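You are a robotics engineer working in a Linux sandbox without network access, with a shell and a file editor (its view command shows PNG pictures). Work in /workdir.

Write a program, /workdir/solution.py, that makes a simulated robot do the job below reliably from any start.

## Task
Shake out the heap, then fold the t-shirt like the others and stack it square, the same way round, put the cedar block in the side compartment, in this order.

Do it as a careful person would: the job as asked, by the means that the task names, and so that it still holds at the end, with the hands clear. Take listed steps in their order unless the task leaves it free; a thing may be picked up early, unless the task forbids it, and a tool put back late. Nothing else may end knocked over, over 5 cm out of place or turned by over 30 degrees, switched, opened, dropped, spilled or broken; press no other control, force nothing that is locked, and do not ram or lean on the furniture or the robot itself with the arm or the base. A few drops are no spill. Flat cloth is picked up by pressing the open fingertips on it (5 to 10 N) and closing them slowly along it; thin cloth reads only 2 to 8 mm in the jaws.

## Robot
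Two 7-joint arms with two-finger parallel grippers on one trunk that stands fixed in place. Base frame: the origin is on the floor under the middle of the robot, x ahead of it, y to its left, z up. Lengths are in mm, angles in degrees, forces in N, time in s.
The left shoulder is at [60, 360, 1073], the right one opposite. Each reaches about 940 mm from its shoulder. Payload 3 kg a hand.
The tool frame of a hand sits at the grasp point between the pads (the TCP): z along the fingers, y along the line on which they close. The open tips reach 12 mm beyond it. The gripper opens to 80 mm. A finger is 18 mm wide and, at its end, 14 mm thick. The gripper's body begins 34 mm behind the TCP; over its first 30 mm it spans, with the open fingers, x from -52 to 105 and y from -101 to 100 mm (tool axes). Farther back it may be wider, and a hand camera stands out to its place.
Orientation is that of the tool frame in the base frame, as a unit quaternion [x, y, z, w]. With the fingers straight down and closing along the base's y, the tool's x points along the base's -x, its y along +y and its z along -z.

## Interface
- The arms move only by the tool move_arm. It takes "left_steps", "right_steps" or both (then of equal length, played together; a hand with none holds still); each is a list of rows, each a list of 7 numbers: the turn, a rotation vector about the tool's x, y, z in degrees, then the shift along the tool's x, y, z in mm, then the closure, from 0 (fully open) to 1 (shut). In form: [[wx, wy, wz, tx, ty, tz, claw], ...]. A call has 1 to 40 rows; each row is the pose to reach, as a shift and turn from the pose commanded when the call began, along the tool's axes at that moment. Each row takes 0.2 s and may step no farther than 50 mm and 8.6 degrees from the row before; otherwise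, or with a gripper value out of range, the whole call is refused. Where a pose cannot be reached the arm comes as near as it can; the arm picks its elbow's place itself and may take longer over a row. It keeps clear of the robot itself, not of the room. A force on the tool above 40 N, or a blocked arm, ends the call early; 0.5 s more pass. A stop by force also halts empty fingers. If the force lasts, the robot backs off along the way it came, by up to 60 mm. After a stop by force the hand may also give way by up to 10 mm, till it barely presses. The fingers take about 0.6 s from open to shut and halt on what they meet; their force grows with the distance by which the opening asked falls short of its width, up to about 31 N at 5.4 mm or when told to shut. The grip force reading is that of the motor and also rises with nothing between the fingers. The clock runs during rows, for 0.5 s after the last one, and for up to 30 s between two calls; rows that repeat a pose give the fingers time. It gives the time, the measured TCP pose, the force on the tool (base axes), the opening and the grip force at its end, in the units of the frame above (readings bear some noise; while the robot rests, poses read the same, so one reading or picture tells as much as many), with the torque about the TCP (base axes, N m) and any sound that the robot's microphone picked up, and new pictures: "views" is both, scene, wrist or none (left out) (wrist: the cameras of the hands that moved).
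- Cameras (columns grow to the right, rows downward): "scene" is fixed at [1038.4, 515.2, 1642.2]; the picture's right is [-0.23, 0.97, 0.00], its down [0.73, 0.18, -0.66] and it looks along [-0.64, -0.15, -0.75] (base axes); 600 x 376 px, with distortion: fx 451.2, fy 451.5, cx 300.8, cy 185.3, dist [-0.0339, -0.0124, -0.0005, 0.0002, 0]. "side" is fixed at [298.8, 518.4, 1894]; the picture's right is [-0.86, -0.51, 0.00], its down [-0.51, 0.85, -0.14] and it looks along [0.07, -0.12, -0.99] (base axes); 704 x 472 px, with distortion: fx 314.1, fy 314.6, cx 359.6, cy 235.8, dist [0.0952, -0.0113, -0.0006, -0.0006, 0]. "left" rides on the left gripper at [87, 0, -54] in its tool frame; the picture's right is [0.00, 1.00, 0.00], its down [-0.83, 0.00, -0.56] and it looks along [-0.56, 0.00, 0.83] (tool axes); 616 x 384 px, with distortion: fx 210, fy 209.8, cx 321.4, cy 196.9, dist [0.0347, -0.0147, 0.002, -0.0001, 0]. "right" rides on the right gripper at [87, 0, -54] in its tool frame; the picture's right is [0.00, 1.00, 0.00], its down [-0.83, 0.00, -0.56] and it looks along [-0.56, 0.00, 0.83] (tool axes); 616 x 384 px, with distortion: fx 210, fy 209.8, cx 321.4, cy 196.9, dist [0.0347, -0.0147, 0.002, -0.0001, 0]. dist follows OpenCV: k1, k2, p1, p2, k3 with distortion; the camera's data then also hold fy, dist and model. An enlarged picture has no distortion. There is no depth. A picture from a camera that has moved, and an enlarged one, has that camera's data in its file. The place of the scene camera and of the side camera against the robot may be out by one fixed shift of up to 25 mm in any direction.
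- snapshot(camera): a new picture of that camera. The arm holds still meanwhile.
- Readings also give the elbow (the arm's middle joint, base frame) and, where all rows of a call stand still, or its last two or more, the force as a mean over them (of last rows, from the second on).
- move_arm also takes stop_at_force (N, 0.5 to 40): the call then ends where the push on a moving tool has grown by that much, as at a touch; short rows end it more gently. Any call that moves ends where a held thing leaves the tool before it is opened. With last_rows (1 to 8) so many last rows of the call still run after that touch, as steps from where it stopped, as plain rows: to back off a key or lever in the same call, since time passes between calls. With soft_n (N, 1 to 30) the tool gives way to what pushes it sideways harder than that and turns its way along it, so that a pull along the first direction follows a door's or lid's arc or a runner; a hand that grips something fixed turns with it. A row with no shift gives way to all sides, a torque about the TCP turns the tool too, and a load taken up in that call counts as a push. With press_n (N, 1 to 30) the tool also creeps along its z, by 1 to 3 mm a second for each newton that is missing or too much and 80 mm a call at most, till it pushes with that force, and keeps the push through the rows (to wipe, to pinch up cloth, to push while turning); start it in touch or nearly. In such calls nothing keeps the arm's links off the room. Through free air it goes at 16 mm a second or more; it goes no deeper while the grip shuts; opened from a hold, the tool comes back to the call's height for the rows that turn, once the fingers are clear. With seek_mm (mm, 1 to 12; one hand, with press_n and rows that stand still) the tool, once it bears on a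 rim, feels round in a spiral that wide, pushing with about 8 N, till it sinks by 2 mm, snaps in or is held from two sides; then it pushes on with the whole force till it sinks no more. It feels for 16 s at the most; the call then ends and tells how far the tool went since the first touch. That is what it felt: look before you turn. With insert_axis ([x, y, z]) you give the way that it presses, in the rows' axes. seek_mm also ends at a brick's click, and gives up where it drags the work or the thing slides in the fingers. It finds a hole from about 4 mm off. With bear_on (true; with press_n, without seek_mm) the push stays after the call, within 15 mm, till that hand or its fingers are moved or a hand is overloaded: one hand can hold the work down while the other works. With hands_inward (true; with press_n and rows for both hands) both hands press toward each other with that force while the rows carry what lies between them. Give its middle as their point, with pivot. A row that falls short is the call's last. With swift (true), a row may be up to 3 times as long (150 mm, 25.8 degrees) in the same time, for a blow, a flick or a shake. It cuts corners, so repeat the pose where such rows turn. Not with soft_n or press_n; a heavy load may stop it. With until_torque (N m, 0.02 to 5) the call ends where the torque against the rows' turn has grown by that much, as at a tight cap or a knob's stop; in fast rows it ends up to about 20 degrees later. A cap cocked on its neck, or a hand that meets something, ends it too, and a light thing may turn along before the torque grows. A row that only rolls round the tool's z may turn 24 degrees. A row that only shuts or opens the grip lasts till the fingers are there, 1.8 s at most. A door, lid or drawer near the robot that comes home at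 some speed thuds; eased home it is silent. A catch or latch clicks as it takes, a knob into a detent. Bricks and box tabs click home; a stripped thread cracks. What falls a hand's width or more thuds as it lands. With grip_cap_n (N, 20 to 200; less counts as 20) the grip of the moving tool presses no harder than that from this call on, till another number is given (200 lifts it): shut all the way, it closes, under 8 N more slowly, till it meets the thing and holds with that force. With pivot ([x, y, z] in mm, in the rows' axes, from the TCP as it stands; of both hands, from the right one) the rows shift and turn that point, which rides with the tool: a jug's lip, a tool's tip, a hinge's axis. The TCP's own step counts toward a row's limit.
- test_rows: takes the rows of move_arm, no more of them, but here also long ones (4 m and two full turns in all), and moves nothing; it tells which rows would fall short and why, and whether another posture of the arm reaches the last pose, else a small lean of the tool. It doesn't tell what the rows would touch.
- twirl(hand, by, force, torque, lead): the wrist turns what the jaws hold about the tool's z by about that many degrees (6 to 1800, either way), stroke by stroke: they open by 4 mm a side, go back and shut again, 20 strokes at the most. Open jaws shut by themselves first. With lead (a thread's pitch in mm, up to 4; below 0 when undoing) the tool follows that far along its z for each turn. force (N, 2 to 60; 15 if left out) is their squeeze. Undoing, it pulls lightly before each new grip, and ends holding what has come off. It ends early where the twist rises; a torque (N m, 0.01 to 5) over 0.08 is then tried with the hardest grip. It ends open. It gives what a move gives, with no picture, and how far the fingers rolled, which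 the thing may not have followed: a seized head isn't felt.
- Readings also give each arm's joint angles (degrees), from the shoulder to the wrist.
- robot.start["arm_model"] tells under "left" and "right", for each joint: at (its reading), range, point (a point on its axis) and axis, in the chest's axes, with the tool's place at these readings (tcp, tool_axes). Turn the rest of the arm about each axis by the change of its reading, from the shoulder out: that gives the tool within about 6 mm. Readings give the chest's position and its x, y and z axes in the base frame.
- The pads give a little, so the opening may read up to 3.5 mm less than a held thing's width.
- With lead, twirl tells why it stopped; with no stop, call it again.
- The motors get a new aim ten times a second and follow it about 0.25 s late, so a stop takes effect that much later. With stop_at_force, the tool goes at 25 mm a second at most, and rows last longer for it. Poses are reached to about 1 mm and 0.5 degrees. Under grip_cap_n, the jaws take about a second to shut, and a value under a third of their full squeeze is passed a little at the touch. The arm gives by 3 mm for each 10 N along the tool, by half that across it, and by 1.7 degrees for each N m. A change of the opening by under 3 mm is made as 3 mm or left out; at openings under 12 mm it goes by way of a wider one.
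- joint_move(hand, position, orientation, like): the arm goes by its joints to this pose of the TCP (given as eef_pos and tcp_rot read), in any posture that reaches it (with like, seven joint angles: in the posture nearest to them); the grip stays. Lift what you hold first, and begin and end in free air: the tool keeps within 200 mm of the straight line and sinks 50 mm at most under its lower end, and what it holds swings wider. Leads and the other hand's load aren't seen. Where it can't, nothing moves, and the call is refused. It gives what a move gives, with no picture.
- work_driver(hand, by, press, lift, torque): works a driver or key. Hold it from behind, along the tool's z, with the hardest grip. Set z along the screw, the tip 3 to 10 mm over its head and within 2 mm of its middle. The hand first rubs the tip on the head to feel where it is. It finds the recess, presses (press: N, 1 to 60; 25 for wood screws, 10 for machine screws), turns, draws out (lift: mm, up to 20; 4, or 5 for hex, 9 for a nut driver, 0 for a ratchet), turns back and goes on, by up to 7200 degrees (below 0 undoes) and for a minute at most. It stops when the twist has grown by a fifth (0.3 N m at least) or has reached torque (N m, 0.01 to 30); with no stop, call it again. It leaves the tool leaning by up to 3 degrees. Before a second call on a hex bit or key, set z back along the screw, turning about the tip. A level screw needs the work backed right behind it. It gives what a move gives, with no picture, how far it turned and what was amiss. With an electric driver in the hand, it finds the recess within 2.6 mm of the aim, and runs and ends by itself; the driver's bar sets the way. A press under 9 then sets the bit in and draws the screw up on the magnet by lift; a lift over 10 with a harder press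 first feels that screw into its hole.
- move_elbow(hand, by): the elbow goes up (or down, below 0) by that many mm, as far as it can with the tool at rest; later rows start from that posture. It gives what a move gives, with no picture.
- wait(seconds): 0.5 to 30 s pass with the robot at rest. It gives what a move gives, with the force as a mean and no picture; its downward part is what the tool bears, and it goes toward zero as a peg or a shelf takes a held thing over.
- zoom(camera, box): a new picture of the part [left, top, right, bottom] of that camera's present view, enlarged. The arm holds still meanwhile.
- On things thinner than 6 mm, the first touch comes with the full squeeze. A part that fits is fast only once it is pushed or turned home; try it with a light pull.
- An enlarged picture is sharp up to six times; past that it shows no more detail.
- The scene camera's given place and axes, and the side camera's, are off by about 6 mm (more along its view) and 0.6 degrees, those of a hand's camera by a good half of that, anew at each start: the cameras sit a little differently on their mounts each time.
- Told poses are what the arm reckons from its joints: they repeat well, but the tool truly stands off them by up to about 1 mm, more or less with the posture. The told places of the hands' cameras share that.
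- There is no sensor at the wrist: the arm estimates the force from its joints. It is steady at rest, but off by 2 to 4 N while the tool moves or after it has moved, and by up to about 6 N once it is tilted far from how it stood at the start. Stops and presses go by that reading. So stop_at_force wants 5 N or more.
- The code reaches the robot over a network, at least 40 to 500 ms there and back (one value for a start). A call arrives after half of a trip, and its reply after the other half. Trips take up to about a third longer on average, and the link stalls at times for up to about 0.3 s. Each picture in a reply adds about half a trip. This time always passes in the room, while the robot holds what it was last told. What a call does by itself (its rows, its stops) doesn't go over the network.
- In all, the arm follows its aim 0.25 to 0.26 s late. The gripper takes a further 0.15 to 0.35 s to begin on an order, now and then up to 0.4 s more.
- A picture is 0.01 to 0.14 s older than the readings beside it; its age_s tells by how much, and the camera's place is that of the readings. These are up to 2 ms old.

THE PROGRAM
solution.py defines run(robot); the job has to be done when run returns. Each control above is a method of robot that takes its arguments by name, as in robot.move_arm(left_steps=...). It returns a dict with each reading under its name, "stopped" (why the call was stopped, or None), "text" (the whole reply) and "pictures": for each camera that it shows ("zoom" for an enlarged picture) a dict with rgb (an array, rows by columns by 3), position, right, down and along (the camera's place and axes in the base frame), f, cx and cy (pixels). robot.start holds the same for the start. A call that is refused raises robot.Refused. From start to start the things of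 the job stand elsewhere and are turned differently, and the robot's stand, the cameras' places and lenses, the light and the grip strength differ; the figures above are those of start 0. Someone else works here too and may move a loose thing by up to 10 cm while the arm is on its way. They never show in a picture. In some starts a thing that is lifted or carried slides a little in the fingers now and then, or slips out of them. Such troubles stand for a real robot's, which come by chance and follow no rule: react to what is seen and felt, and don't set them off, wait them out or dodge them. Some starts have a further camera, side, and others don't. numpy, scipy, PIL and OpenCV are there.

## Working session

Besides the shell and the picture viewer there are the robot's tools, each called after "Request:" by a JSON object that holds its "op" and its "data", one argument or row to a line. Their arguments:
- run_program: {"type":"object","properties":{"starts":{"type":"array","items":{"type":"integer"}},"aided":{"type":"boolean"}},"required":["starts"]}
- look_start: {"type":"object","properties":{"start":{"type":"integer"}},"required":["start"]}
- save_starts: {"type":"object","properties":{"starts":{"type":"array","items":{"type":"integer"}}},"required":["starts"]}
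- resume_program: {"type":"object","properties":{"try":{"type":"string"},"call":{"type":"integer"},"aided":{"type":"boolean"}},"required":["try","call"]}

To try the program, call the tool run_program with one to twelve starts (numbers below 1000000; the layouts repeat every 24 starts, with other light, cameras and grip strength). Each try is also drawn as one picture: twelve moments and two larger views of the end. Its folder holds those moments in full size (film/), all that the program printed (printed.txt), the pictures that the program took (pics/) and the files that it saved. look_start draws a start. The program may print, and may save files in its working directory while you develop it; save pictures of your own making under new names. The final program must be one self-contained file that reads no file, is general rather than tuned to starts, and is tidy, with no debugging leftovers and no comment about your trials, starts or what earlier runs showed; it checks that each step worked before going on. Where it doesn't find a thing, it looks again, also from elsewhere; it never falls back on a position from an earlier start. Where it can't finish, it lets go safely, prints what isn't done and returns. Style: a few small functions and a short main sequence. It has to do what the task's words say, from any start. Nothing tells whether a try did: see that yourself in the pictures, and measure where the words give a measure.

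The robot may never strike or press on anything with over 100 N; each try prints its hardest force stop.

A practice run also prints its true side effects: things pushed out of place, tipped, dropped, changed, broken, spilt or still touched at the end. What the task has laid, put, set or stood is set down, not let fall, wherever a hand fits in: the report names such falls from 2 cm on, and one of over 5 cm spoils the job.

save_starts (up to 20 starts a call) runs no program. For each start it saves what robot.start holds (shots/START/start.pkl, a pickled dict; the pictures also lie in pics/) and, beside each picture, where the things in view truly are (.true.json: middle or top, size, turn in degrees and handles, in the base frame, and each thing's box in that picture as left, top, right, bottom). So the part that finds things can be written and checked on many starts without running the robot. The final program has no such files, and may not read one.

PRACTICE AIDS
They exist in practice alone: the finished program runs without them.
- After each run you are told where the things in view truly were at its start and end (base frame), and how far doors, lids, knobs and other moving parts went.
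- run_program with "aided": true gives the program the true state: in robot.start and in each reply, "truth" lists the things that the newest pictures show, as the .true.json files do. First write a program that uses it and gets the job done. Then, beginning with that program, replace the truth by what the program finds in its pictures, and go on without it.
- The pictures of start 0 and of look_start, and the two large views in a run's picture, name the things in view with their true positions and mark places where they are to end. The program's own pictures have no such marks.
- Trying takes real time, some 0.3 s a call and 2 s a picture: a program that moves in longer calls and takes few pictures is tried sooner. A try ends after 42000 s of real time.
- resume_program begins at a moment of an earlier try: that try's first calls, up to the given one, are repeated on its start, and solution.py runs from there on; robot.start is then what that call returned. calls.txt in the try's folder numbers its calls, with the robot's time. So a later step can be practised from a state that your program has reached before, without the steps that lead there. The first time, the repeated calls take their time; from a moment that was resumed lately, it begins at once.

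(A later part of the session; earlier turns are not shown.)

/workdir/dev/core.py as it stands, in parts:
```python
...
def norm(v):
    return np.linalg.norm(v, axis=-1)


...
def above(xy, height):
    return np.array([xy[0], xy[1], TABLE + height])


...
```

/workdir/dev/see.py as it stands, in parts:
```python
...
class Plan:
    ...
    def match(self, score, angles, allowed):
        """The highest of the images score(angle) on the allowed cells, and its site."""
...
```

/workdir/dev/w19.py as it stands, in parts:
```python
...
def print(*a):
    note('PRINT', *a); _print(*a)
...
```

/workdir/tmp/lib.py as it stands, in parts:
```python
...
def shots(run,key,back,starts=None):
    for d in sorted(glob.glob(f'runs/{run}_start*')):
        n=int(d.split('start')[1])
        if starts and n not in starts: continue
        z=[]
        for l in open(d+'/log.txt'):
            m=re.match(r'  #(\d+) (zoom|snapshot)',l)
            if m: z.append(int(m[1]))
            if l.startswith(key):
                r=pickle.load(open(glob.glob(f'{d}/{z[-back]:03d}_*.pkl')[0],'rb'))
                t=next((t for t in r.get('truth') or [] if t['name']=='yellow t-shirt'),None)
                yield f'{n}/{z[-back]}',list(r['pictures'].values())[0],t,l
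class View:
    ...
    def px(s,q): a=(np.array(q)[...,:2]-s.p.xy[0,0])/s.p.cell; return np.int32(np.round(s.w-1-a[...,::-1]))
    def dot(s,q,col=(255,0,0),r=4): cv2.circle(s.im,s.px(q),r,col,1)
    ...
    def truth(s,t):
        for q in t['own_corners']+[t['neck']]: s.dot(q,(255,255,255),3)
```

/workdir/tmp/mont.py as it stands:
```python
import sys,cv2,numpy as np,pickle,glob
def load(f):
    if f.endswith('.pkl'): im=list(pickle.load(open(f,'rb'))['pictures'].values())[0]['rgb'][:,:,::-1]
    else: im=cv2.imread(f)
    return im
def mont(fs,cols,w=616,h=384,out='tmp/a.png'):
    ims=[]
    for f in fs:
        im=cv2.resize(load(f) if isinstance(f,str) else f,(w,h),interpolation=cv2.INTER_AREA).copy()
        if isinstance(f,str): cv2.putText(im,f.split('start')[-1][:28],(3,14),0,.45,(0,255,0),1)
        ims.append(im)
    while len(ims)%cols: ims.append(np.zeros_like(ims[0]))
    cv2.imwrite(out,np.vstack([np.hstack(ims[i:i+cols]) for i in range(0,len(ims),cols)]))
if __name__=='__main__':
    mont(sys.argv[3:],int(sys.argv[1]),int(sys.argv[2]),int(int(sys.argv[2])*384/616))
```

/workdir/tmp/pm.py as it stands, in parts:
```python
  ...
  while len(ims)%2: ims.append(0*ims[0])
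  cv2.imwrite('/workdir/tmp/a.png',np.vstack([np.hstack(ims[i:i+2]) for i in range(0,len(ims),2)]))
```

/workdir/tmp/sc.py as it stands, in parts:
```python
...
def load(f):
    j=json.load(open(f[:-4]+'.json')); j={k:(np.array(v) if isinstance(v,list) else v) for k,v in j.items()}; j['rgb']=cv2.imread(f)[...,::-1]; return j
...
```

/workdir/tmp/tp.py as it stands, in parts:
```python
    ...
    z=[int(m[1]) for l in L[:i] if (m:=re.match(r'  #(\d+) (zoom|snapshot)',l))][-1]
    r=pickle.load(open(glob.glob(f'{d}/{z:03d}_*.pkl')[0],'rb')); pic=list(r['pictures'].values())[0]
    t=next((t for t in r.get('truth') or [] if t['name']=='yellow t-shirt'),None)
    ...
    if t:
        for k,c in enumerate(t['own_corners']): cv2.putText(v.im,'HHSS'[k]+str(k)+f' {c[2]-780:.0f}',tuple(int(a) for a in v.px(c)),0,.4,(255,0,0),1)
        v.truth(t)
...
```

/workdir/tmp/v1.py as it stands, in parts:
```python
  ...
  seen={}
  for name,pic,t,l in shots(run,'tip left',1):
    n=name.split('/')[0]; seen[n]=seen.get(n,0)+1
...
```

```bash
cd /workdir && for n in 170 177 169 183; do echo == $n; L=runs/019_start$n/log.txt; a=$(grep -n "^flat 0.8" $L | head -1 | cut -d: -f1); b=$(grep -n "^strip" $L | head -1 | cut -d: -f1); sed -n "$((a-1)),${b}p" $L | grep -v -E "^band" | sed -E 's/ j\[[^]]*\]//g' | cut -c1-170; done
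```

```text
== 170
  #64 zoom left [[568, -23, 794], [864, -30, 787], [960, 279, 791], [664, 258, 781]] [717 355 782] 0.83 808.0
flat 0.88 [727.8 161.8  90. ]
  #65 zoom left [[568, -23, 794], [864, -30, 787], [960, 279, 791], [664, 258, 781]] [717 355 782] 0.83 808.0
neck [714.3 374.   92.2] [858.3 -24.2] 219 [-207.   87.] [44.8]
  #66 t=147.5 (3766) joint_move L[638 335 934] F[-1 -1  2] o80.0 
  #67 t=148.9 (3770) 1 L[638 335 934] F[-1 -1  2] o40.0 
  #68 t=151.8 (3779) joint_move R[643  -2 934] F[0 0 1] o79.8 
  #69 t=153.2 (3784) 1 R[643  -1 934] F[0 0 2] o39.8 
  #70 t=155.2 (3810) 6 L[638 334 803] F[-1  0  0] o40.0 R[642   0 804] F[0 0 2] o39.8 
  #71 t=159.9 (3967) 8 L[639 334 795] F[1 0 8] o3.6 R[643   0 795] F[1 0 7] o2.0 
  #72 move_arm None [[639, -3, 1120], [647, -4, 976], [706, 310, 896], [620, 322, 1097]] [ 629  349 1131] 0.22 1227.0
  #72 t=162.6 (4065) 10 L[ 640  329 1216] F[0 0 1] o3.6 R[ 644    6 1216] F[1 1 2] o2.0 
  #73 move_arm None [[515, 3, 1123], [523, 3, 980], [841, -14, 909], [832, 87, 1084]] [ 876   73 1136] 0.23 1225.0
  #73 t=166.6 (4206) 16 L[ 838   74 1220] F[-1  0  3] o3.6 R[ 524   -4 1220] F[2 1 1] o1.8 
  #74 t=169.0 (4288) 2 L[ 877   83 1220] F[-3 -2  3] o3.6 R[ 486  -15 1221] F[6 2 2] o1.8 
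taut 334 403
  #75 t=169.8 (4315) 1 L[ 873   84 1220] F[-3 -2  3] o3.6 R[ 489  -13 1219] F[4 1 3] o1.8 
  #76 move_arm None [[499, -3, 1129], [531, 20, 991], [812, 4, 918], [813, 112, 1093]] [ 899   70 1139] 0.23 1228.0
  #76 t=172.3 (4390) 8 L[ 871   83 1222] F[-4  0  3] o3.6 R[ 489  -14 1221] F[ 4 -1  2] o1.8 
  #77 move_arm None [[505, 2, 747], [591, 6, 707], [789, 59, 781], [827, 53, 795]] [900 108 784] 0.46 817.0
  #77 t=178.3 (4579) 25 L[850 159 800] F[0 1 2] o3.6 R[473  62 798] F[2 1 1] o1.8 
  #78 t=179.6 (4629) 1 L[849 159 799] F[2 1 2] o23.6 R[473  61 798] F[1 0 1] o23.8 
  #79 t=182.4 (4705) 4 L[843 160 928] F[-1  1  3] o80.0 R[472  61 928] F[0 0 2] o79.6 
  #80 t=186.7 (4727) joint_move L[ 717  631 1170] F[-1  0  1] o80.0 
  #81 t=188.4 (4733) 4 R[ 651    5 1160] F[ 0 -1  2] o79.6 
  #82 zoom right [[585, -1, 688], [601, 5, 707], [789, 59, 781], [827, 51, 794]] [900 105 783] 0.42 818.0
strip [685.9  40.4  17. ] neck [226.    1.6] 11 [[0, -70, -74, -92, -101, -103, -100], [0, 41, 92, 92, 93, 94, 92]]
== 177
  #80 zoom left [[526, 50, 780], [820, 19, 792], [939, 330, 786], [696, 325, 783]] [704 430 782] 0.83 801.0
flat 0.83 [689.7 231.1  84. ]
  #81 zoom left [[526, 50, 780], [820, 19, 792], [939, 330, 786], [696, 325, 783]] [704 430 782] 0.83 801.0
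neck [703.4 447.1  85.2] [813.7  18.1] 219 [-215.8   72.8] [46.7]
  #82 t=193.2 (5637) joint_move L[620 431 934] F[ 0 -2  1] o79.9 
  #83 t=194.5 (5644) 1 L[620 430 934] F[-1  0  1] o40.0 
  #84 t=196.7 (5651) joint_move R[598  68 934] F[ 1 -2 -2] o79.6 
  #85 t=198.1 (5656) 1 R[598  67 934] F[ 1 -2 -1] o39.6 
  #86 t=199.9 (5672) 6 L[620 431 804] F[-1 -1  1] o40.0 R[599  67 804] F[ 1 -2  0] o39.6 
  #87 t=203.6 (5803) 8 L[621 431 795] F[ 0 -2  9] o3.2 R[600  69 794] F[2 0 9] o2.2 
  #88 move_arm None [[561, 49, 1144], [606, 33, 991], [660, 354, 887], [624, 382, 1089]] [ 614  436 1122] 0.18 1222.0
  #88 t=206.2 (5903) 10 L[ 623  425 1217] F[ 0 -1  0] o3.2 R[ 600   75 1215] F[ 0 -2  0] o2.2 
  #89 move_arm None [[498, 33, 1124], [537, 46, 983], [810, 74, 895], [823, 147, 1084]] [ 880  137 1134] 0.19 1223.0
  #89 t=210.1 (6045) 15 L[ 847  137 1221] F[-2 -1  1] o3.2 R[ 508   36 1220] F[ 3 -2  0] o2.2 
  #90 t=212.3 (6104) 1 L[ 868  143 1221] F[-4 -2  2] o3.2 R[ 484   27 1219] F[5 0 2] o2.2 stopped in row 1 (left hand): the force on the tool changed by as much as was as
taut 363 401
  #91 t=213.1 (6127) 1 L[ 864  142 1220] F[-2 -2  2] o3.2 R[ 489   29 1220] F[ 2 -2  2] o2.2 
  #92 move_arm None [[489, 42, 1131], [527, 56, 990], [798, 57, 911], [813, 156, 1090]] [ 885  144 1135] 0.21 1223.0
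  #92 t=215.5 (6201) 8 L[ 863  142 1221] F[-3 -2  1] o3.2 R[ 488   29 1222] F[ 3 -1  2] o2.2 
  #93 move_arm None [[490, 42, 761], [538, 51, 752], [774, 118, 781], [819, 99, 788]] [888 146 782] 0.47 820.0
  #93 t=222.0 (6428) 25 L[838 214 799] F[-2 -1  1] o3.2 R[468 103 798] F[ 1 -1  4] o2.2 
  #94 t=228.5 (6662) 1 L[838 214 799] F[-1  0  1] o24.5 R[468 104 799] F[ 0 -1  3] o24.1 
  #95 t=230.5 (6703) 4 L[836 214 928] F[-1 -1  1] o79.9 R[466 102 929] F[ 5 -2  0] o79.9 
  #96 t=233.3 (6713) 7 L[ 677  673 1164] F[-1  1  1] o79.9 
  #97 t=234.9 (6720) 4 R[ 637   47 1163] F[ 1 -1  0] o79.9 
  #98 zoom right [[535, 46, 729], [543, 53, 752], [775, 118, 781], [820, 99, 787]] [892 143 782] 0.45 819.0
strip [677.7  87.5  16.1] neck [226.   -1.3] 13 [[-68, -76, -82, -86, -95, -98, -97], [0, 92, 89, 86, 83, 82, 89]]
== 169
  #64 zoom left [[410, 123, 801], [640, -60, 792], [921, 145, 786], [635, 336, 781]] [766 348 783] 0.88 806.0
flat 0.86 [648.1 175.2  54. ]
  #65 zoom left [[410, 123, 801], [640, -60, 792], [921, 145, 786], [635, 336, 781]] [766 348 783] 0.88 806.0
neck [769.1 355.9  57.6] [644.6 -64.8] 219 [-203.4   80.9] [63.1]
  #66 t=163.5 (4213) joint_move L[682 369 933] F[ 0 -1 -1] o79.8 
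  #67 t=165.0 (4218) 1 L[682 368 935] F[ 0  1 -1] o39.5 
  #68 t=168.3 (4229) 7 R[489  92 934] F[-1  0 -2] o39.9 
  #69 t=171.0 (4275) 6 L[682 368 804] F[-2  2  1] o39.5 R[488  94 804] F[ 0 -3 -2] o39.9 
  #70 t=175.5 (4422) 8 L[683 368 796] F[-2  2  8] o4.2 R[489  96 795] F[ 0 -2  8] o3.8 
  #71 move_arm None [[456, 87, 1134], [470, 66, 998], [682, 314, 887], [656, 352, 1078]] [ 707  387 1127] 0.18 1223.0
  #71 t=178.5 (4524) 10 L[ 682  364 1215] F[-2  0  0] o4.2 R[ 491  101 1214] F[ 0 -1 -2] o3.8 
  #72 move_arm None [[492, 24, 1140], [509, -12, 1004], [799, 144, 897], [782, 194, 1079]] [ 836  221 1135] 0.19 1226.0
  #72 t=180.6 (4588) 6 L[ 803  203 1221] F[-1  1  0] o4.2 R[ 529   28 1220] F[ 0  0 -2] o3.8 
  #73 t=183.2 (4668) 1 L[ 826  216 1219] F[-4 -2 -2] o4.2 R[ 505   12 1220] F[ 3  0 -1] o3.8 stopped in row 1 (right hand): the force on the tool changed by as much as wa
taut 335 380
  #74 t=184.2 (4692) 1 L[ 822  215 1220] F[-2  0 -1] o4.2 R[ 508   15 1220] F[ 2  0 -2] o3.8 
  #75 move_arm None [[494, 23, 1132], [507, -8, 1004], [777, 157, 906], [773, 195, 1086]] [ 837  224 1137] 0.15 1226.0
  #75 t=187.0 (4763) 8 L[ 822  215 1221] F[-4  0 -1] o4.2 R[ 508   15 1221] F[0 2 0] o3.8 
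  #76 move_arm None [[489, 18, 781], [519, -35, 782], [721, 214, 781], [800, 162, 790]] [830 228 782] 0.47 808.0
  #76 t=193.2 (4960) 25 L[775 280 801] F[-1  0  1] o4.2 R[470  80 799] F[ 0 -3  1] o3.8 
  #77 t=194.8 (5030) 1 L[775 280 799] F[0 0 1] o23.9 R[470  80 799] F[ 0 -1  0] o23.6 
  #78 t=196.9 (5086) 4 L[774 281 930] F[-1  0  0] o80.2 R[468  79 928] F[-2 -2  0] o79.8 
  #79 t=199.2 (5094) 7 R[ 675 -398 1184] F[ 0 -2 -1] o79.8 
  #80 t=201.1 (5101) 5 L[ 689  129 1148] F[-1  3 -1] o80.2 
  #81 zoom left [[493, 17, 781], [520, -34, 782], [720, 214, 781], [801, 161, 789]] [831 225 782] 0.48 807.0
strip [653.1 112.7  33.8] neck [226.1  -3.9] 4 [[-85, -85, -82, -81, -80, -79, -76], [81, 82, 81, 81, 81, 83, 81]]
== 183
  #116 zoom left [[513, -51, 789], [776, -99, 785], [903, 198, 787], [606, 207, 781]] [679 301 782] 0.79 811.0
flat 0.83 [663.  105.1  78. ]
  #117 zoom left [[513, -51, 789], [776, -99, 785], [903, 198, 787], [606, 207, 781]] [679 301 782] 0.79 811.0
neck [681.8 320.6  81.7] [768.  -96.4] 219 [-217.9   70.2] [49.]
  #118 t=263.4 (8129) joint_move L[596 303 934] F[-1  0  2] o79.5 
  #119 t=264.7 (8133) 1 L[596 302 934] F[-1  1  2] o39.5 
  #120 t=267.2 (8141) joint_move R[556 -51 934] F[1 0 1] o79.8 
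  #121 t=268.5 (8146) 1 R[556 -51 934] F[1 0 1] o39.8 
  #122 t=270.3 (8168) 6 L[596 303 804] F[0 1 2] o39.5 R[555 -51 804] F[-1  1  0] o39.8 
  #123 t=274.5 (8334) 8 L[596 302 796] F[0 3 8] o4.5 R[556 -50 796] F[1 0 8] o3.5 
  #124 move_arm None [[541, -76, 1156], [562, -76, 988], [625, 240, 901], [595, 260, 1104]] [ 583  306 1131] 0.18 1223.0
  #124 t=277.2 (8438) 10 L[ 595  298 1218] F[-1  2  2] o4.2 R[ 559  -45 1217] F[0 0 0] o3.5 
  #125 move_arm None [[492, -48, 1159], [503, -65, 991], [794, 79, 901], [789, 121, 1100]] [ 827  154 1135] 0.18 1226.0
  #125 t=280.2 (8547) 11 L[ 820  138 1220] F[-2  2  2] o4.2 R[ 526  -42 1219] F[0 0 0] o3.2 
  #126 t=282.1 (8604) 1 L[ 837  150 1220] F[-3  2  2] o4.0 R[ 509  -53 1219] F[ 2  1 -1] o3.2 stopped in row 1 (left hand): the force on the tool changed by as much as wa
taut 355 386
  #127 t=282.9 (8626) 1 L[ 833  148 1220] F[0 2 2] o4.0 R[ 513  -51 1221] F[ 1  1 -1] o3.2 
  #128 move_arm None [[490, -49, 1162], [506, -68, 993], [783, 78, 907], [783, 127, 1105]] [ 830  153 1139] 0.16 1227.0
  #128 t=285.6 (8704) 8 L[ 834  147 1220] F[-2  2  3] o4.0 R[ 513  -51 1221] F[ 1  1 -1] o3.2 
  #129 move_arm None [[480, -24, 763], [503, -71, 782], [743, 132, 781], [802, 100, 794]] [829 151 782] 0.46 808.0
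  #129 t=291.3 (8921) 25 L[790 214 800] F[-1  2  3] o4.0 R[475  16 800] F[1 0 0] o3.2 
  #130 t=292.5 (8965) 1 L[790 214 800] F[-1  2  2] o24.0 R[475  16 800] F[1 0 0] o24.2 
  #131 t=294.4 (9010) 4 L[787 214 930] F[0 1 2] o79.5 R[473  15 929] F[ 1 -1  0] o80.0 
  #132 t=298.3 (9021) joint_move L[ 698  528 1150] F[0 1 1] o79.5 
  #133 t=300.6 (9029) 4 R[ 642   25 1160] F[-1  0  1] o80.0 
  #134 zoom right [[498, -23, 759], [504, -70, 782], [743, 132, 781], [803, 99, 794]] [829 148 782] 0.47 809.0
strip [656.9  42.9  31.9] neck [226.    0.2] 3 [[-78, -82, -83, -83, -81, -79, -74], [79, 86, 85, 83, 82, 83, 84]]
```

```bash
cd /workdir && cat > tmp/pn.py <<'E'
# all pinches: opening, what is held
from lib import *
def T(l):
    v=[float(x) for x in re.findall(r'-?\d+\.?\d*',l.split('None' if 'None' in l else ('right' if 'right' in l else 'left'))[1])]
    return np.array(v[:15]).reshape(5,3) if len(v)>=15 else None
def hands(l): return {h:(np.array(p.split(),float),float(o)) for h,p,o in re.findall(r'([LR])\[(.*?)\].*? o([\d.]+)',l)}
K=('H0','H1','S2','S3','N')
for run in sys.argv[2:]:
  for d in sorted(glob.glob(f'runs/{run}_start*')):
    n=int(d.split('start')[1]); L=open(d+'/log.txt').read().split('\n'); out=[]
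    if sys.argv[1]=='fold':
      for i,l in enumerate(L):
        if l.startswith('neck'):
          j=next((j for j in range(i,len(L)) if L[j].startswith(('strip','AGAIN'))),None)
          if j is None: continue
          os_=[' '.join(f'{h}{o}' for h,(p,o) in hands(x).items()) for x in L[i:j] if re.search(r'\) (8|7|9) [LR]',x) and any(p[2]<810 and o<15 for p,o in hands(x).values())]
          t=next((x for x in L[i:j] if x.startswith('taut')),'')
          e=re.findall(r'\[\[(.*?)\], \[(.*?)\]\]',L[j])
          s=next((x for x in L[j:] if x.startswith(('stack','flat'))),'')
          print(run,n,os_,t,*(e[0] if e else [L[j][:40]]),re.findall(r'misfit \d+ bulge \d+',s),sep=' | ')
    else:
      for i,l in enumerate(L):
        if l.startswith('tip'):
          h=l[4].upper()
          j=next((j for j in range(i+1,len(L)) if 'move_arm None' in L[j] or L[j].startswith(('tip','AGAIN'))),None)
          if j is None or 'move_arm None' not in L[j] or T(L[j]) is None: out.append(h+'--'); continue
          p,o=hands(L[j+1]).get(h,(None,0))
          if p is None: continue
          ds=norm(T(L[j])-p); out.append(f'{h}{o}:'+','.join(f'{K[k]}/{ds[k]:.0f}' for k in np.argsort(ds) if ds[k]<125))
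        elif l.startswith('taut'): out.append('t'+l.split()[2])
        elif l.startswith('flat'): out.append('F'+l.split()[1])
        elif l.startswith('stack'): out.append('STACK')
        elif l.startswith('AGAIN'): out.append('\n      ')
      print(run,n,*out)
E
python3 tmp/pn.py fold 014 016 018 019 2>&1 | cut -c1-190
```

```text
016 | 124 | ['L3.4 R2.9'] | taut 365 410 | -84, -83, -85, -87, -88, -86, -83, -80 | -30, 90, 91, 87, 86, 87, 88, 90 | []
016 | 126 | ['L3.6 R2.7'] | taut 360 399 | -88, -91, -91, -90, -92, -90, -86, -88 | 94, 94, 91, 90, 89, 89, 93, 95 | []
016 | 128 | ['L3.5 R3.5'] | taut 370 392 | -92, -91, -86, -92, -92, -92, -86, -76 | 96, 96, 95, 92, 91, 93, 98, 95 | []
016 | 130 | ['L3.4 R2.4'] | taut 364 406 | -94, -95, -93, -93, -90, -86, -82, -74 | -5, 94, 96, 93, 91, 91, 92, 91 | []
016 | 131 | ['L3.6 R2.5'] | taut 368 401 | -89, -91, -88, -88, -88, -86, -86, -84 | 109, 91, 92, 88, 87, 87, 88, 88 | []
016 | 139 | ['L3.3 R3.8'] | taut 362 401 | -80, -84, -89, -92, -95, -92, -95, -96 | 101, 100, 97, 93, 90, 89, 90, 91 | []
018 | 145 | ['L3.8 R2.3'] | taut 327 396 | -87, -83, -81, -83, -83, -81, -80 | 82, 83, 83, 83, 85, 84, 87 | ['misfit 8 bulge 5']
018 | 146 | ['L3.2 R2.6'] | taut 364 400 | 0, -77, -75, -78, -85, -85, -83 | 0, -14, 85, 78, 75, 76, 79 | ['misfit 10 bulge 12']
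018 | 147 | ['L6.7 R3.2'] | taut 358 398 | 0, 0, -54, -84, -82, -82, -83 | 0, 0, 69, 83, 79, 75, 79 | []
018 | 148 | ['L4.4 R2.4'] | taut 364 409 | -73, -80, -87, -96, -100, -101, -101 | -49, 87, 94, 95, 95, 93, 94 | ['misfit 47 bulge 14']
018 | 153 | ['L3.6 R2.0'] | taut 370 421 | -59, -60, -73, -85, -86, -84, -80 | 54, 96, 87, 85, 83, 83, 88 | ['misfit 32 bulge 11']
018 | 155 | ['L3.4 R0.0', 'R3.4'] | taut 367 410 | -96, -95, -91, -92, -86, -82, -76 | 94, 94, 93, 92, 90, 88, 91 | ['misfit 15 bulge 8']
018 | 157 | ['L4.0 R2.1'] | taut 358 417 | -95, -111, -109, -100, -85, -66, -68 | 93, 108, 104, 101, 100, 98, 96 | []
018 | 159 | ['L3.6 R3.6'] | taut 371 411 | -88, -85, -88, -84, -85, -83, -80 | 91, 93, 90, 85, 82, 81, 83 | ['misfit 18 bulge 18']
018 | 167 | ['L3.0 R4.9'] | taut 355 414 | 0, -78, -79, -97, -102, -101, -97 | 0, 28, 100, 96, 92, 90, 90 | ['misfit 50 bulge 32']
018 | 167 | ['L5.7 R3.0'] | taut 367 400 | 0, -66, -83, -86, -88, -90, -91 | 0, -59, 86, 85, 82, 83, 85 | ['misfit 13 bulge 10']
019 | 169 | ['L4.2 R3.8'] | taut 335 380 | -85, -85, -82, -81, -80, -79, -76 | 81, 82, 81, 81, 81, 83, 81 | ['misfit 7 bulge 14']
019 | 169 | ['L3.8 R3.0'] | taut 347 374 | -80, -83, -81, -82, -83, -81, -78 | 83, 84, 83, 82, 80, 82, 81 | ['misfit 19 bulge 17']
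019 | 170 | ['L3.6 R2.0'] | taut 334 403 | 0, -70, -74, -92, -101, -103, -100 | 0, 41, 92, 92, 93, 94, 92 | []
019 | 171 | ['L4.0 R4.0'] | taut 260 363 | 0, 0, 0, -78, -77, -78, -68 | 0, 0, 0, 78, 71, 67, 70 | ['misfit 38 bulge 18']
019 | 171 | ['L6.5 R3.6'] | taut 337 401 | 0, 0, 0, -80, -78, -75, -69 | 0, 0, 0, 79, 74, 75, 78 | []
019 | 172 | ['L6.5 R2.7'] | taut 328 375 | -74, -67, -73, -83, -83, -81, -77 | -32, 84, 88, 83, 82, 83, 84 | ['misfit 17 bulge 26']
019 | 172 | ['L3.4 R0.0', 'R0.0'] |  | AGAIN the fingers caught no cloth ['  Fi | []
019 | 176 | ['L2.5 R2.2'] | taut 356 397 | -56, -62, -74, -86, -95, -97, -88 | 88, 96, 91, 86, 85, 85, 87 | []
019 | 177 | ['L3.2 R2.2'] | taut 363 401 | -68, -76, -82, -86, -95, -98, -97 | 0, 92, 89, 86, 83, 82, 89 | ['misfit 25 bulge 13']
019 | 179 | ['L4.0 R8.2'] | taut 350 394 | -59, -63, -72, -91, -94, -96, -93 | 93, 91, 91, 91, 87, 87, 86 | ['misfit 28 bulge 18']
019 | 179 | ['L3.3 R6.3'] | taut 351 391 | -73, -78, -79, -81, -82, -83, -81 | 91, 91, 89, 81, 76, 78, 81 | ['misfit 16 bulge 10']
019 | 181 | ['L7.8 R3.4'] | taut 348 377 | -82, -84, -80, -78, -79, -79, -77 | 80, 86, 81, 78, 76, 76, 78 | []
019 | 183 | ['L4.5 R3.5'] | taut 355 386 | -78, -82, -83, -83, -81, -79, -74 | 79, 86, 85, 83, 82, 83, 84 | ['misfit 7 bulge 7']
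```

```bash
cd /workdir && python3 tmp/pn.py tip 018 019 2>&1 | grep -v '^ *$' | grep -v -E '^ +([LR]-- *)+$' | cut -c1-190
```

```text
018 144 R4.4:H0/40,H1/106 L3.6:S3/23 t400 
       R2.8:S2/58 L3.4:S3/18 t467 L2.0:H0/99 t418 F0.72 
       R2.4:S2/109,N/125 L3.6:H0/31 t485 L3.6:S3/33,H1/39 t354 F0.56 
       L2.4:N/108,S2/123 R-- R-- 
018 145 R2.3:H0/28 L4.6:S2/11 t510 L3.0:N/100 t362 F0.89 t396 STACK
018 146 R2.8:H0/17 L2.2:S2/19 t510 L2.0: t388 F0.89 t400 STACK
018 147 R3.5:H0/22 L4.8:S2/40 t494 L3.2:S3/87 t360 F0.9 t398 
       L4.8:N/71 
018 148 R3.2:H0/29 L3.2:S2/6 t498 L2.4:N/111 t401 F0.83 t409 STACK 
       L3.6:N/111,S2/119 R3.2:H0/19 L3.2:S2/61 t493 L3.2:S2/46,S3/103 t347 F0.36 
       R2.8:H0/34 L3.6:S2/15 t492 L3.2:N/76,H1/94 t374 F0.45 
018 149
018 152 R2.5:H0/122 L6.8:S2/64,N/109 t438 
       R4.5:S3/78,N/83 L2.4:H1/30 t488 L3.1: t351 F0.53 
       R7.5:S3/58,N/109 L3.3:H1/28 t454 
018 153 R3.3:H0/14 L4.0:S2/12 t508 L2.3:N/109 t376 F0.86 t421 STACK 
       L2.6:N/48 R4.0:H1/20,H0/41 L3.0:N/44,S2/44 t428 
       R3.6:H1/32,H0/49 L4.0:N/24 t474 L4.6:S3/15 t380 F0.72 
018 155 R2.2:H0/28 L4.7:S2/9 t496 L3.4: t383 F0.86 t410 STACK
018 157 R3.1:H0/12 L3.1:S2/6 t500 L3.1:N/81,H1/103 t411 F0.78 t417 
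       R3.4:N/23 R2.1:H1/61 L5.2:S3/63 t474 L3.1:S2/63 t342 F0.72 
       R2.1:H1/99 L4.0:N/117,S2/118 t481 L2.3: t365 F0.71 
018 159 R3.4:H0/14 L3.2:S2/69 t504 L2.4:S3/108 t373 F0.89 t411 STACK 
       L3.2:N/54 R3.4:H0/15 L4.6:S2/54 t433 
       R0.0: 
       R3.6:S3/9 L2.9:H1/20 t510 L3.4:S2/55 t421 F0.81 
018 167 R2.3:H0/24 L3.0:S2/8 t510 L2.3:N/118 t389 F0.88 t414 STACK 
       L3.4:N/81 R2.7:H0/28 L2.7:S2/8 t509 L3.4:N/89 t380 F0.81 t400 STACK
019 168 R4.1:H1/15,H0/54 L4.1:N/28 t453 t429 F0.36 
       L3.3:S3/6 R3.3:S2/29 L4.1:S3/32 t444 t429 
       L3.0: R3.7:S2/24 L3.7:S3/16 t476 t432 F0.74 
       L2.6:H0/14 
019 169 R3.8:H0/12 L4.2:S2/15 t509 L3.0:S3/107,N/117 t364 F0.86 t380 STACK 
       L4.6:N/76 R3.4:H0/19 L3.4:S2/31,N/54 t412 t430 
       L2.3:N/39 R3.8:H0/14 L4.9:S2/70 t400 t430 
       L3.4:S2/79 R2.3:H0/26 L4.2:S2/6 t509 L3.0:S3/102 t385 F0.83 t374 STACK 
019 170 R2.4:H0/18 L2.4:S2/14 t509 L1.6: t415 F0.88 t403 
       L2.6: R-- R2.8:H1/71 L3.6:S3/94,N/105 t437 t429 
       L3.6:S3/28 R4.4:H1/33 L2.8:N/83 t387 t399 
       L2.0:S3/58 R2.8:H1/33 L2.6:N/25 t501 L3.6:S2/30 t354 F0.36 
       L3.0:N/9 R3.6:H1/14 L2.8:N/25 t480 t429 F0.62 
019 171 R2.9:H0/18 L2.2:S2/16 t508 L0.0: 
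       L4.7:S2/56 t487 L2.5:N/97 t377 F0.8 t363 STACK 
       L2.2:N/91 R3.2:H0/59 L3.2:S2/26 t506 L2.9:N/102,H1/119 t413 F0.83 
       L3.2:N/122,S2/122 R3.6:H0/13 L3.2:S2/60 t500 L2.2:S3/110 t396 F0.88 t401 
019 172 R3.4:H0/21 L4.2:S2/11 t494 L2.7:N/108 t366 F0.88 t375 STACK 
       L2.7:N/101 R2.7:H0/13 L4.2:S2/16 t500 L2.7:S3/110 t343 F0.91 
       L2.7:S2/90 R3.0:H0/7 L3.4:S2/48 t429 t430 
019 173 R3.5: L3.5:N/24 t324 t332 
       L2.4:N/55 R3.1:H1/17 L3.5:N/71 t493 L3.8:S2/44 t344 F0.89 
       L3.1:S2/108,N/112 R2.4:H0/16 L4.2:S2/42,N/106 t504 L2.4:S3/100,H1/115 t356 F0.42 
       L3.5:S2/17 R2.1:H0/91 L3.1:S2/10 t490 L4.2:N/35,H1/70 t330 F0.37 
       L3.1:S2/16 R4.2:S3/18 L2.8:H1/20 t498 L3.5:S2/47 t413 F0.82 
019 176 R2.2:H0/13 L4.0:S2/18 t509 L2.2:S3/97 t402 F0.85 t397 
       R4.3:N/44 R2.8:H0/27,H1/74 L3.4:N/54 t422 t425 
       L3.4:N/65 R3.7:H1/11 L3.1:S3/80,N/114 t467 t430 F0.53 
       R2.5:H1/79 R3.7:S3/84 L2.8:H1/21,S2/77,H0/88 t489 L3.1:H0/17 t362 F0.87 
019 177 R3.2:H0/17 L3.2:S2/12 t509 L-- L2.5:N/119 t386 F0.83 t401 STACK 
       L2.5:N/59 R3.2:H1/25 L4.0:N/82 t476 t430 F0.39 
       L3.6:S3/22 R3.2:H1/31 L3.2:N/79 t483 t430 F0.51 
       L3.6:S3/21 R2.2:H1/83 L2.2:N/50,S2/83 t487 L4.3:S2/11 t361 F0.47 
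019 178 R4.6:H0/16 L3.0:S2/46 t480 t431 F0.43 
       R3.8:H0/87 R3.5:S2/60 L3.0:H0/22 t488 L3.2:S3/25 t407 F0.85 
       R3.5:S2/94 R3.0:S3/14 L3.2:S2/3 t478 t429 F0.72 
       L4.1:S2/71 R2.7:H0/37 L3.2:S2/9 t508 L3.2:N/75 t351 F0.74 
       L3.0:S2/41 R3.5:H0/21 L7.0:S2/90 t456 t431 F0.48 
019 179 R3.6:H0/17 L2.3:S2/22 t507 L2.3:N/115 t384 F0.84 t394 STACK 
       L3.6:N/61 R3.6:H0/47,H1/57 L4.6:N/26 t362 t371 
       R3.6:S2/97 R2.6:H0/13 L3.3:S2/16 t509 L3.6:N/102 t386 F0.82 t391 STACK
019 181 R3.4:H0/24 L3.6:S2/30 t486 L0.0: 
       L6.5:S2/20 t490 L2.6:S3/95 t390 F0.9 t377 
       R6.2:S3/16 L2.3:S2/19 t483 t432 F0.71 
       L3.6:H1/20 R3.4:S3/84 L4.4:S2/31,H1/84 t378 t385 
019 183 R3.5:H0/15 L3.2:S2/7 t414 t429 
       L3.2:S2/100 R3.5:H0/17 L2.5:S2/14 t509 L-- L2.2: t367 F0.83 t386 STACK
```

```bash
cd /workdir && cat > tmp/lt.py <<'E'
# pictures at which the left hand takes the trailing tip (the tip just before a first taut)
from lib import *
ims=[]; W=320
for run in sys.argv[2:]:
  for d in sorted(glob.glob(f'runs/{run}_start*')):
    n=int(d.split('start')[1]); L=open(d+'/log.txt').read().split('\n'); first=True
    for i,l in enumerate(L):
      if l.startswith('AGAIN'): first=True
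      if l.startswith('taut') and first:
        first=False
        k=max(j for j in range(i) if L[j].startswith('tip left')); z=[int(m[1]) for x in L[:k] if (m:=re.match(r'  #(\d+) zoom',x))][-1]
        r=pickle.load(open(glob.glob(f'{d}/{z:03d}_*.pkl')[0],'rb')); pic=r['pictures']['zoom']
        t=next((t for t in r.get('truth') or [] if t['name']=='yellow t-shirt'),None)
        q=np.array(re.search(r'\[(.*?)\]',L[k])[1].split(),float)
        ok=t and min(norm(np.array(t['own_corners'])[2:,:2]-q))<30 and int(l.split()[2])>484
        if (sys.argv[1]=='ok')!=bool(ok): continue
        v=View(pic,above(q,8),170,W,f'{n}/{z} '+l); v.dot(q,(0,0,255),6)
        if t:
            for k,c in enumerate(t['own_corners']+[t['neck']]): cv2.putText(v.im,['H0','H1','S2','S3','N'][k]+f' {c[2]-780:.0f}',tuple(int(a) for a in np.clip(v.px(c),12,W-50)),0,.4,(255,0,0),1)
            v.truth(t)
        ims.append(cv2.resize(v.im,(W,W)))
while len(ims)%6: ims.append(0*ims[0])
cv2.imwrite('tmp/a.png',np.vstack([np.hstack(ims[i:i+6]) for i in range(0,len(ims),6)])); print(len(ims))
E
python3 tmp/lt.py ok 019; cp tmp/a.png tmp/b.png; python3 tmp/lt.py bad 019
```

```text
18
30
```

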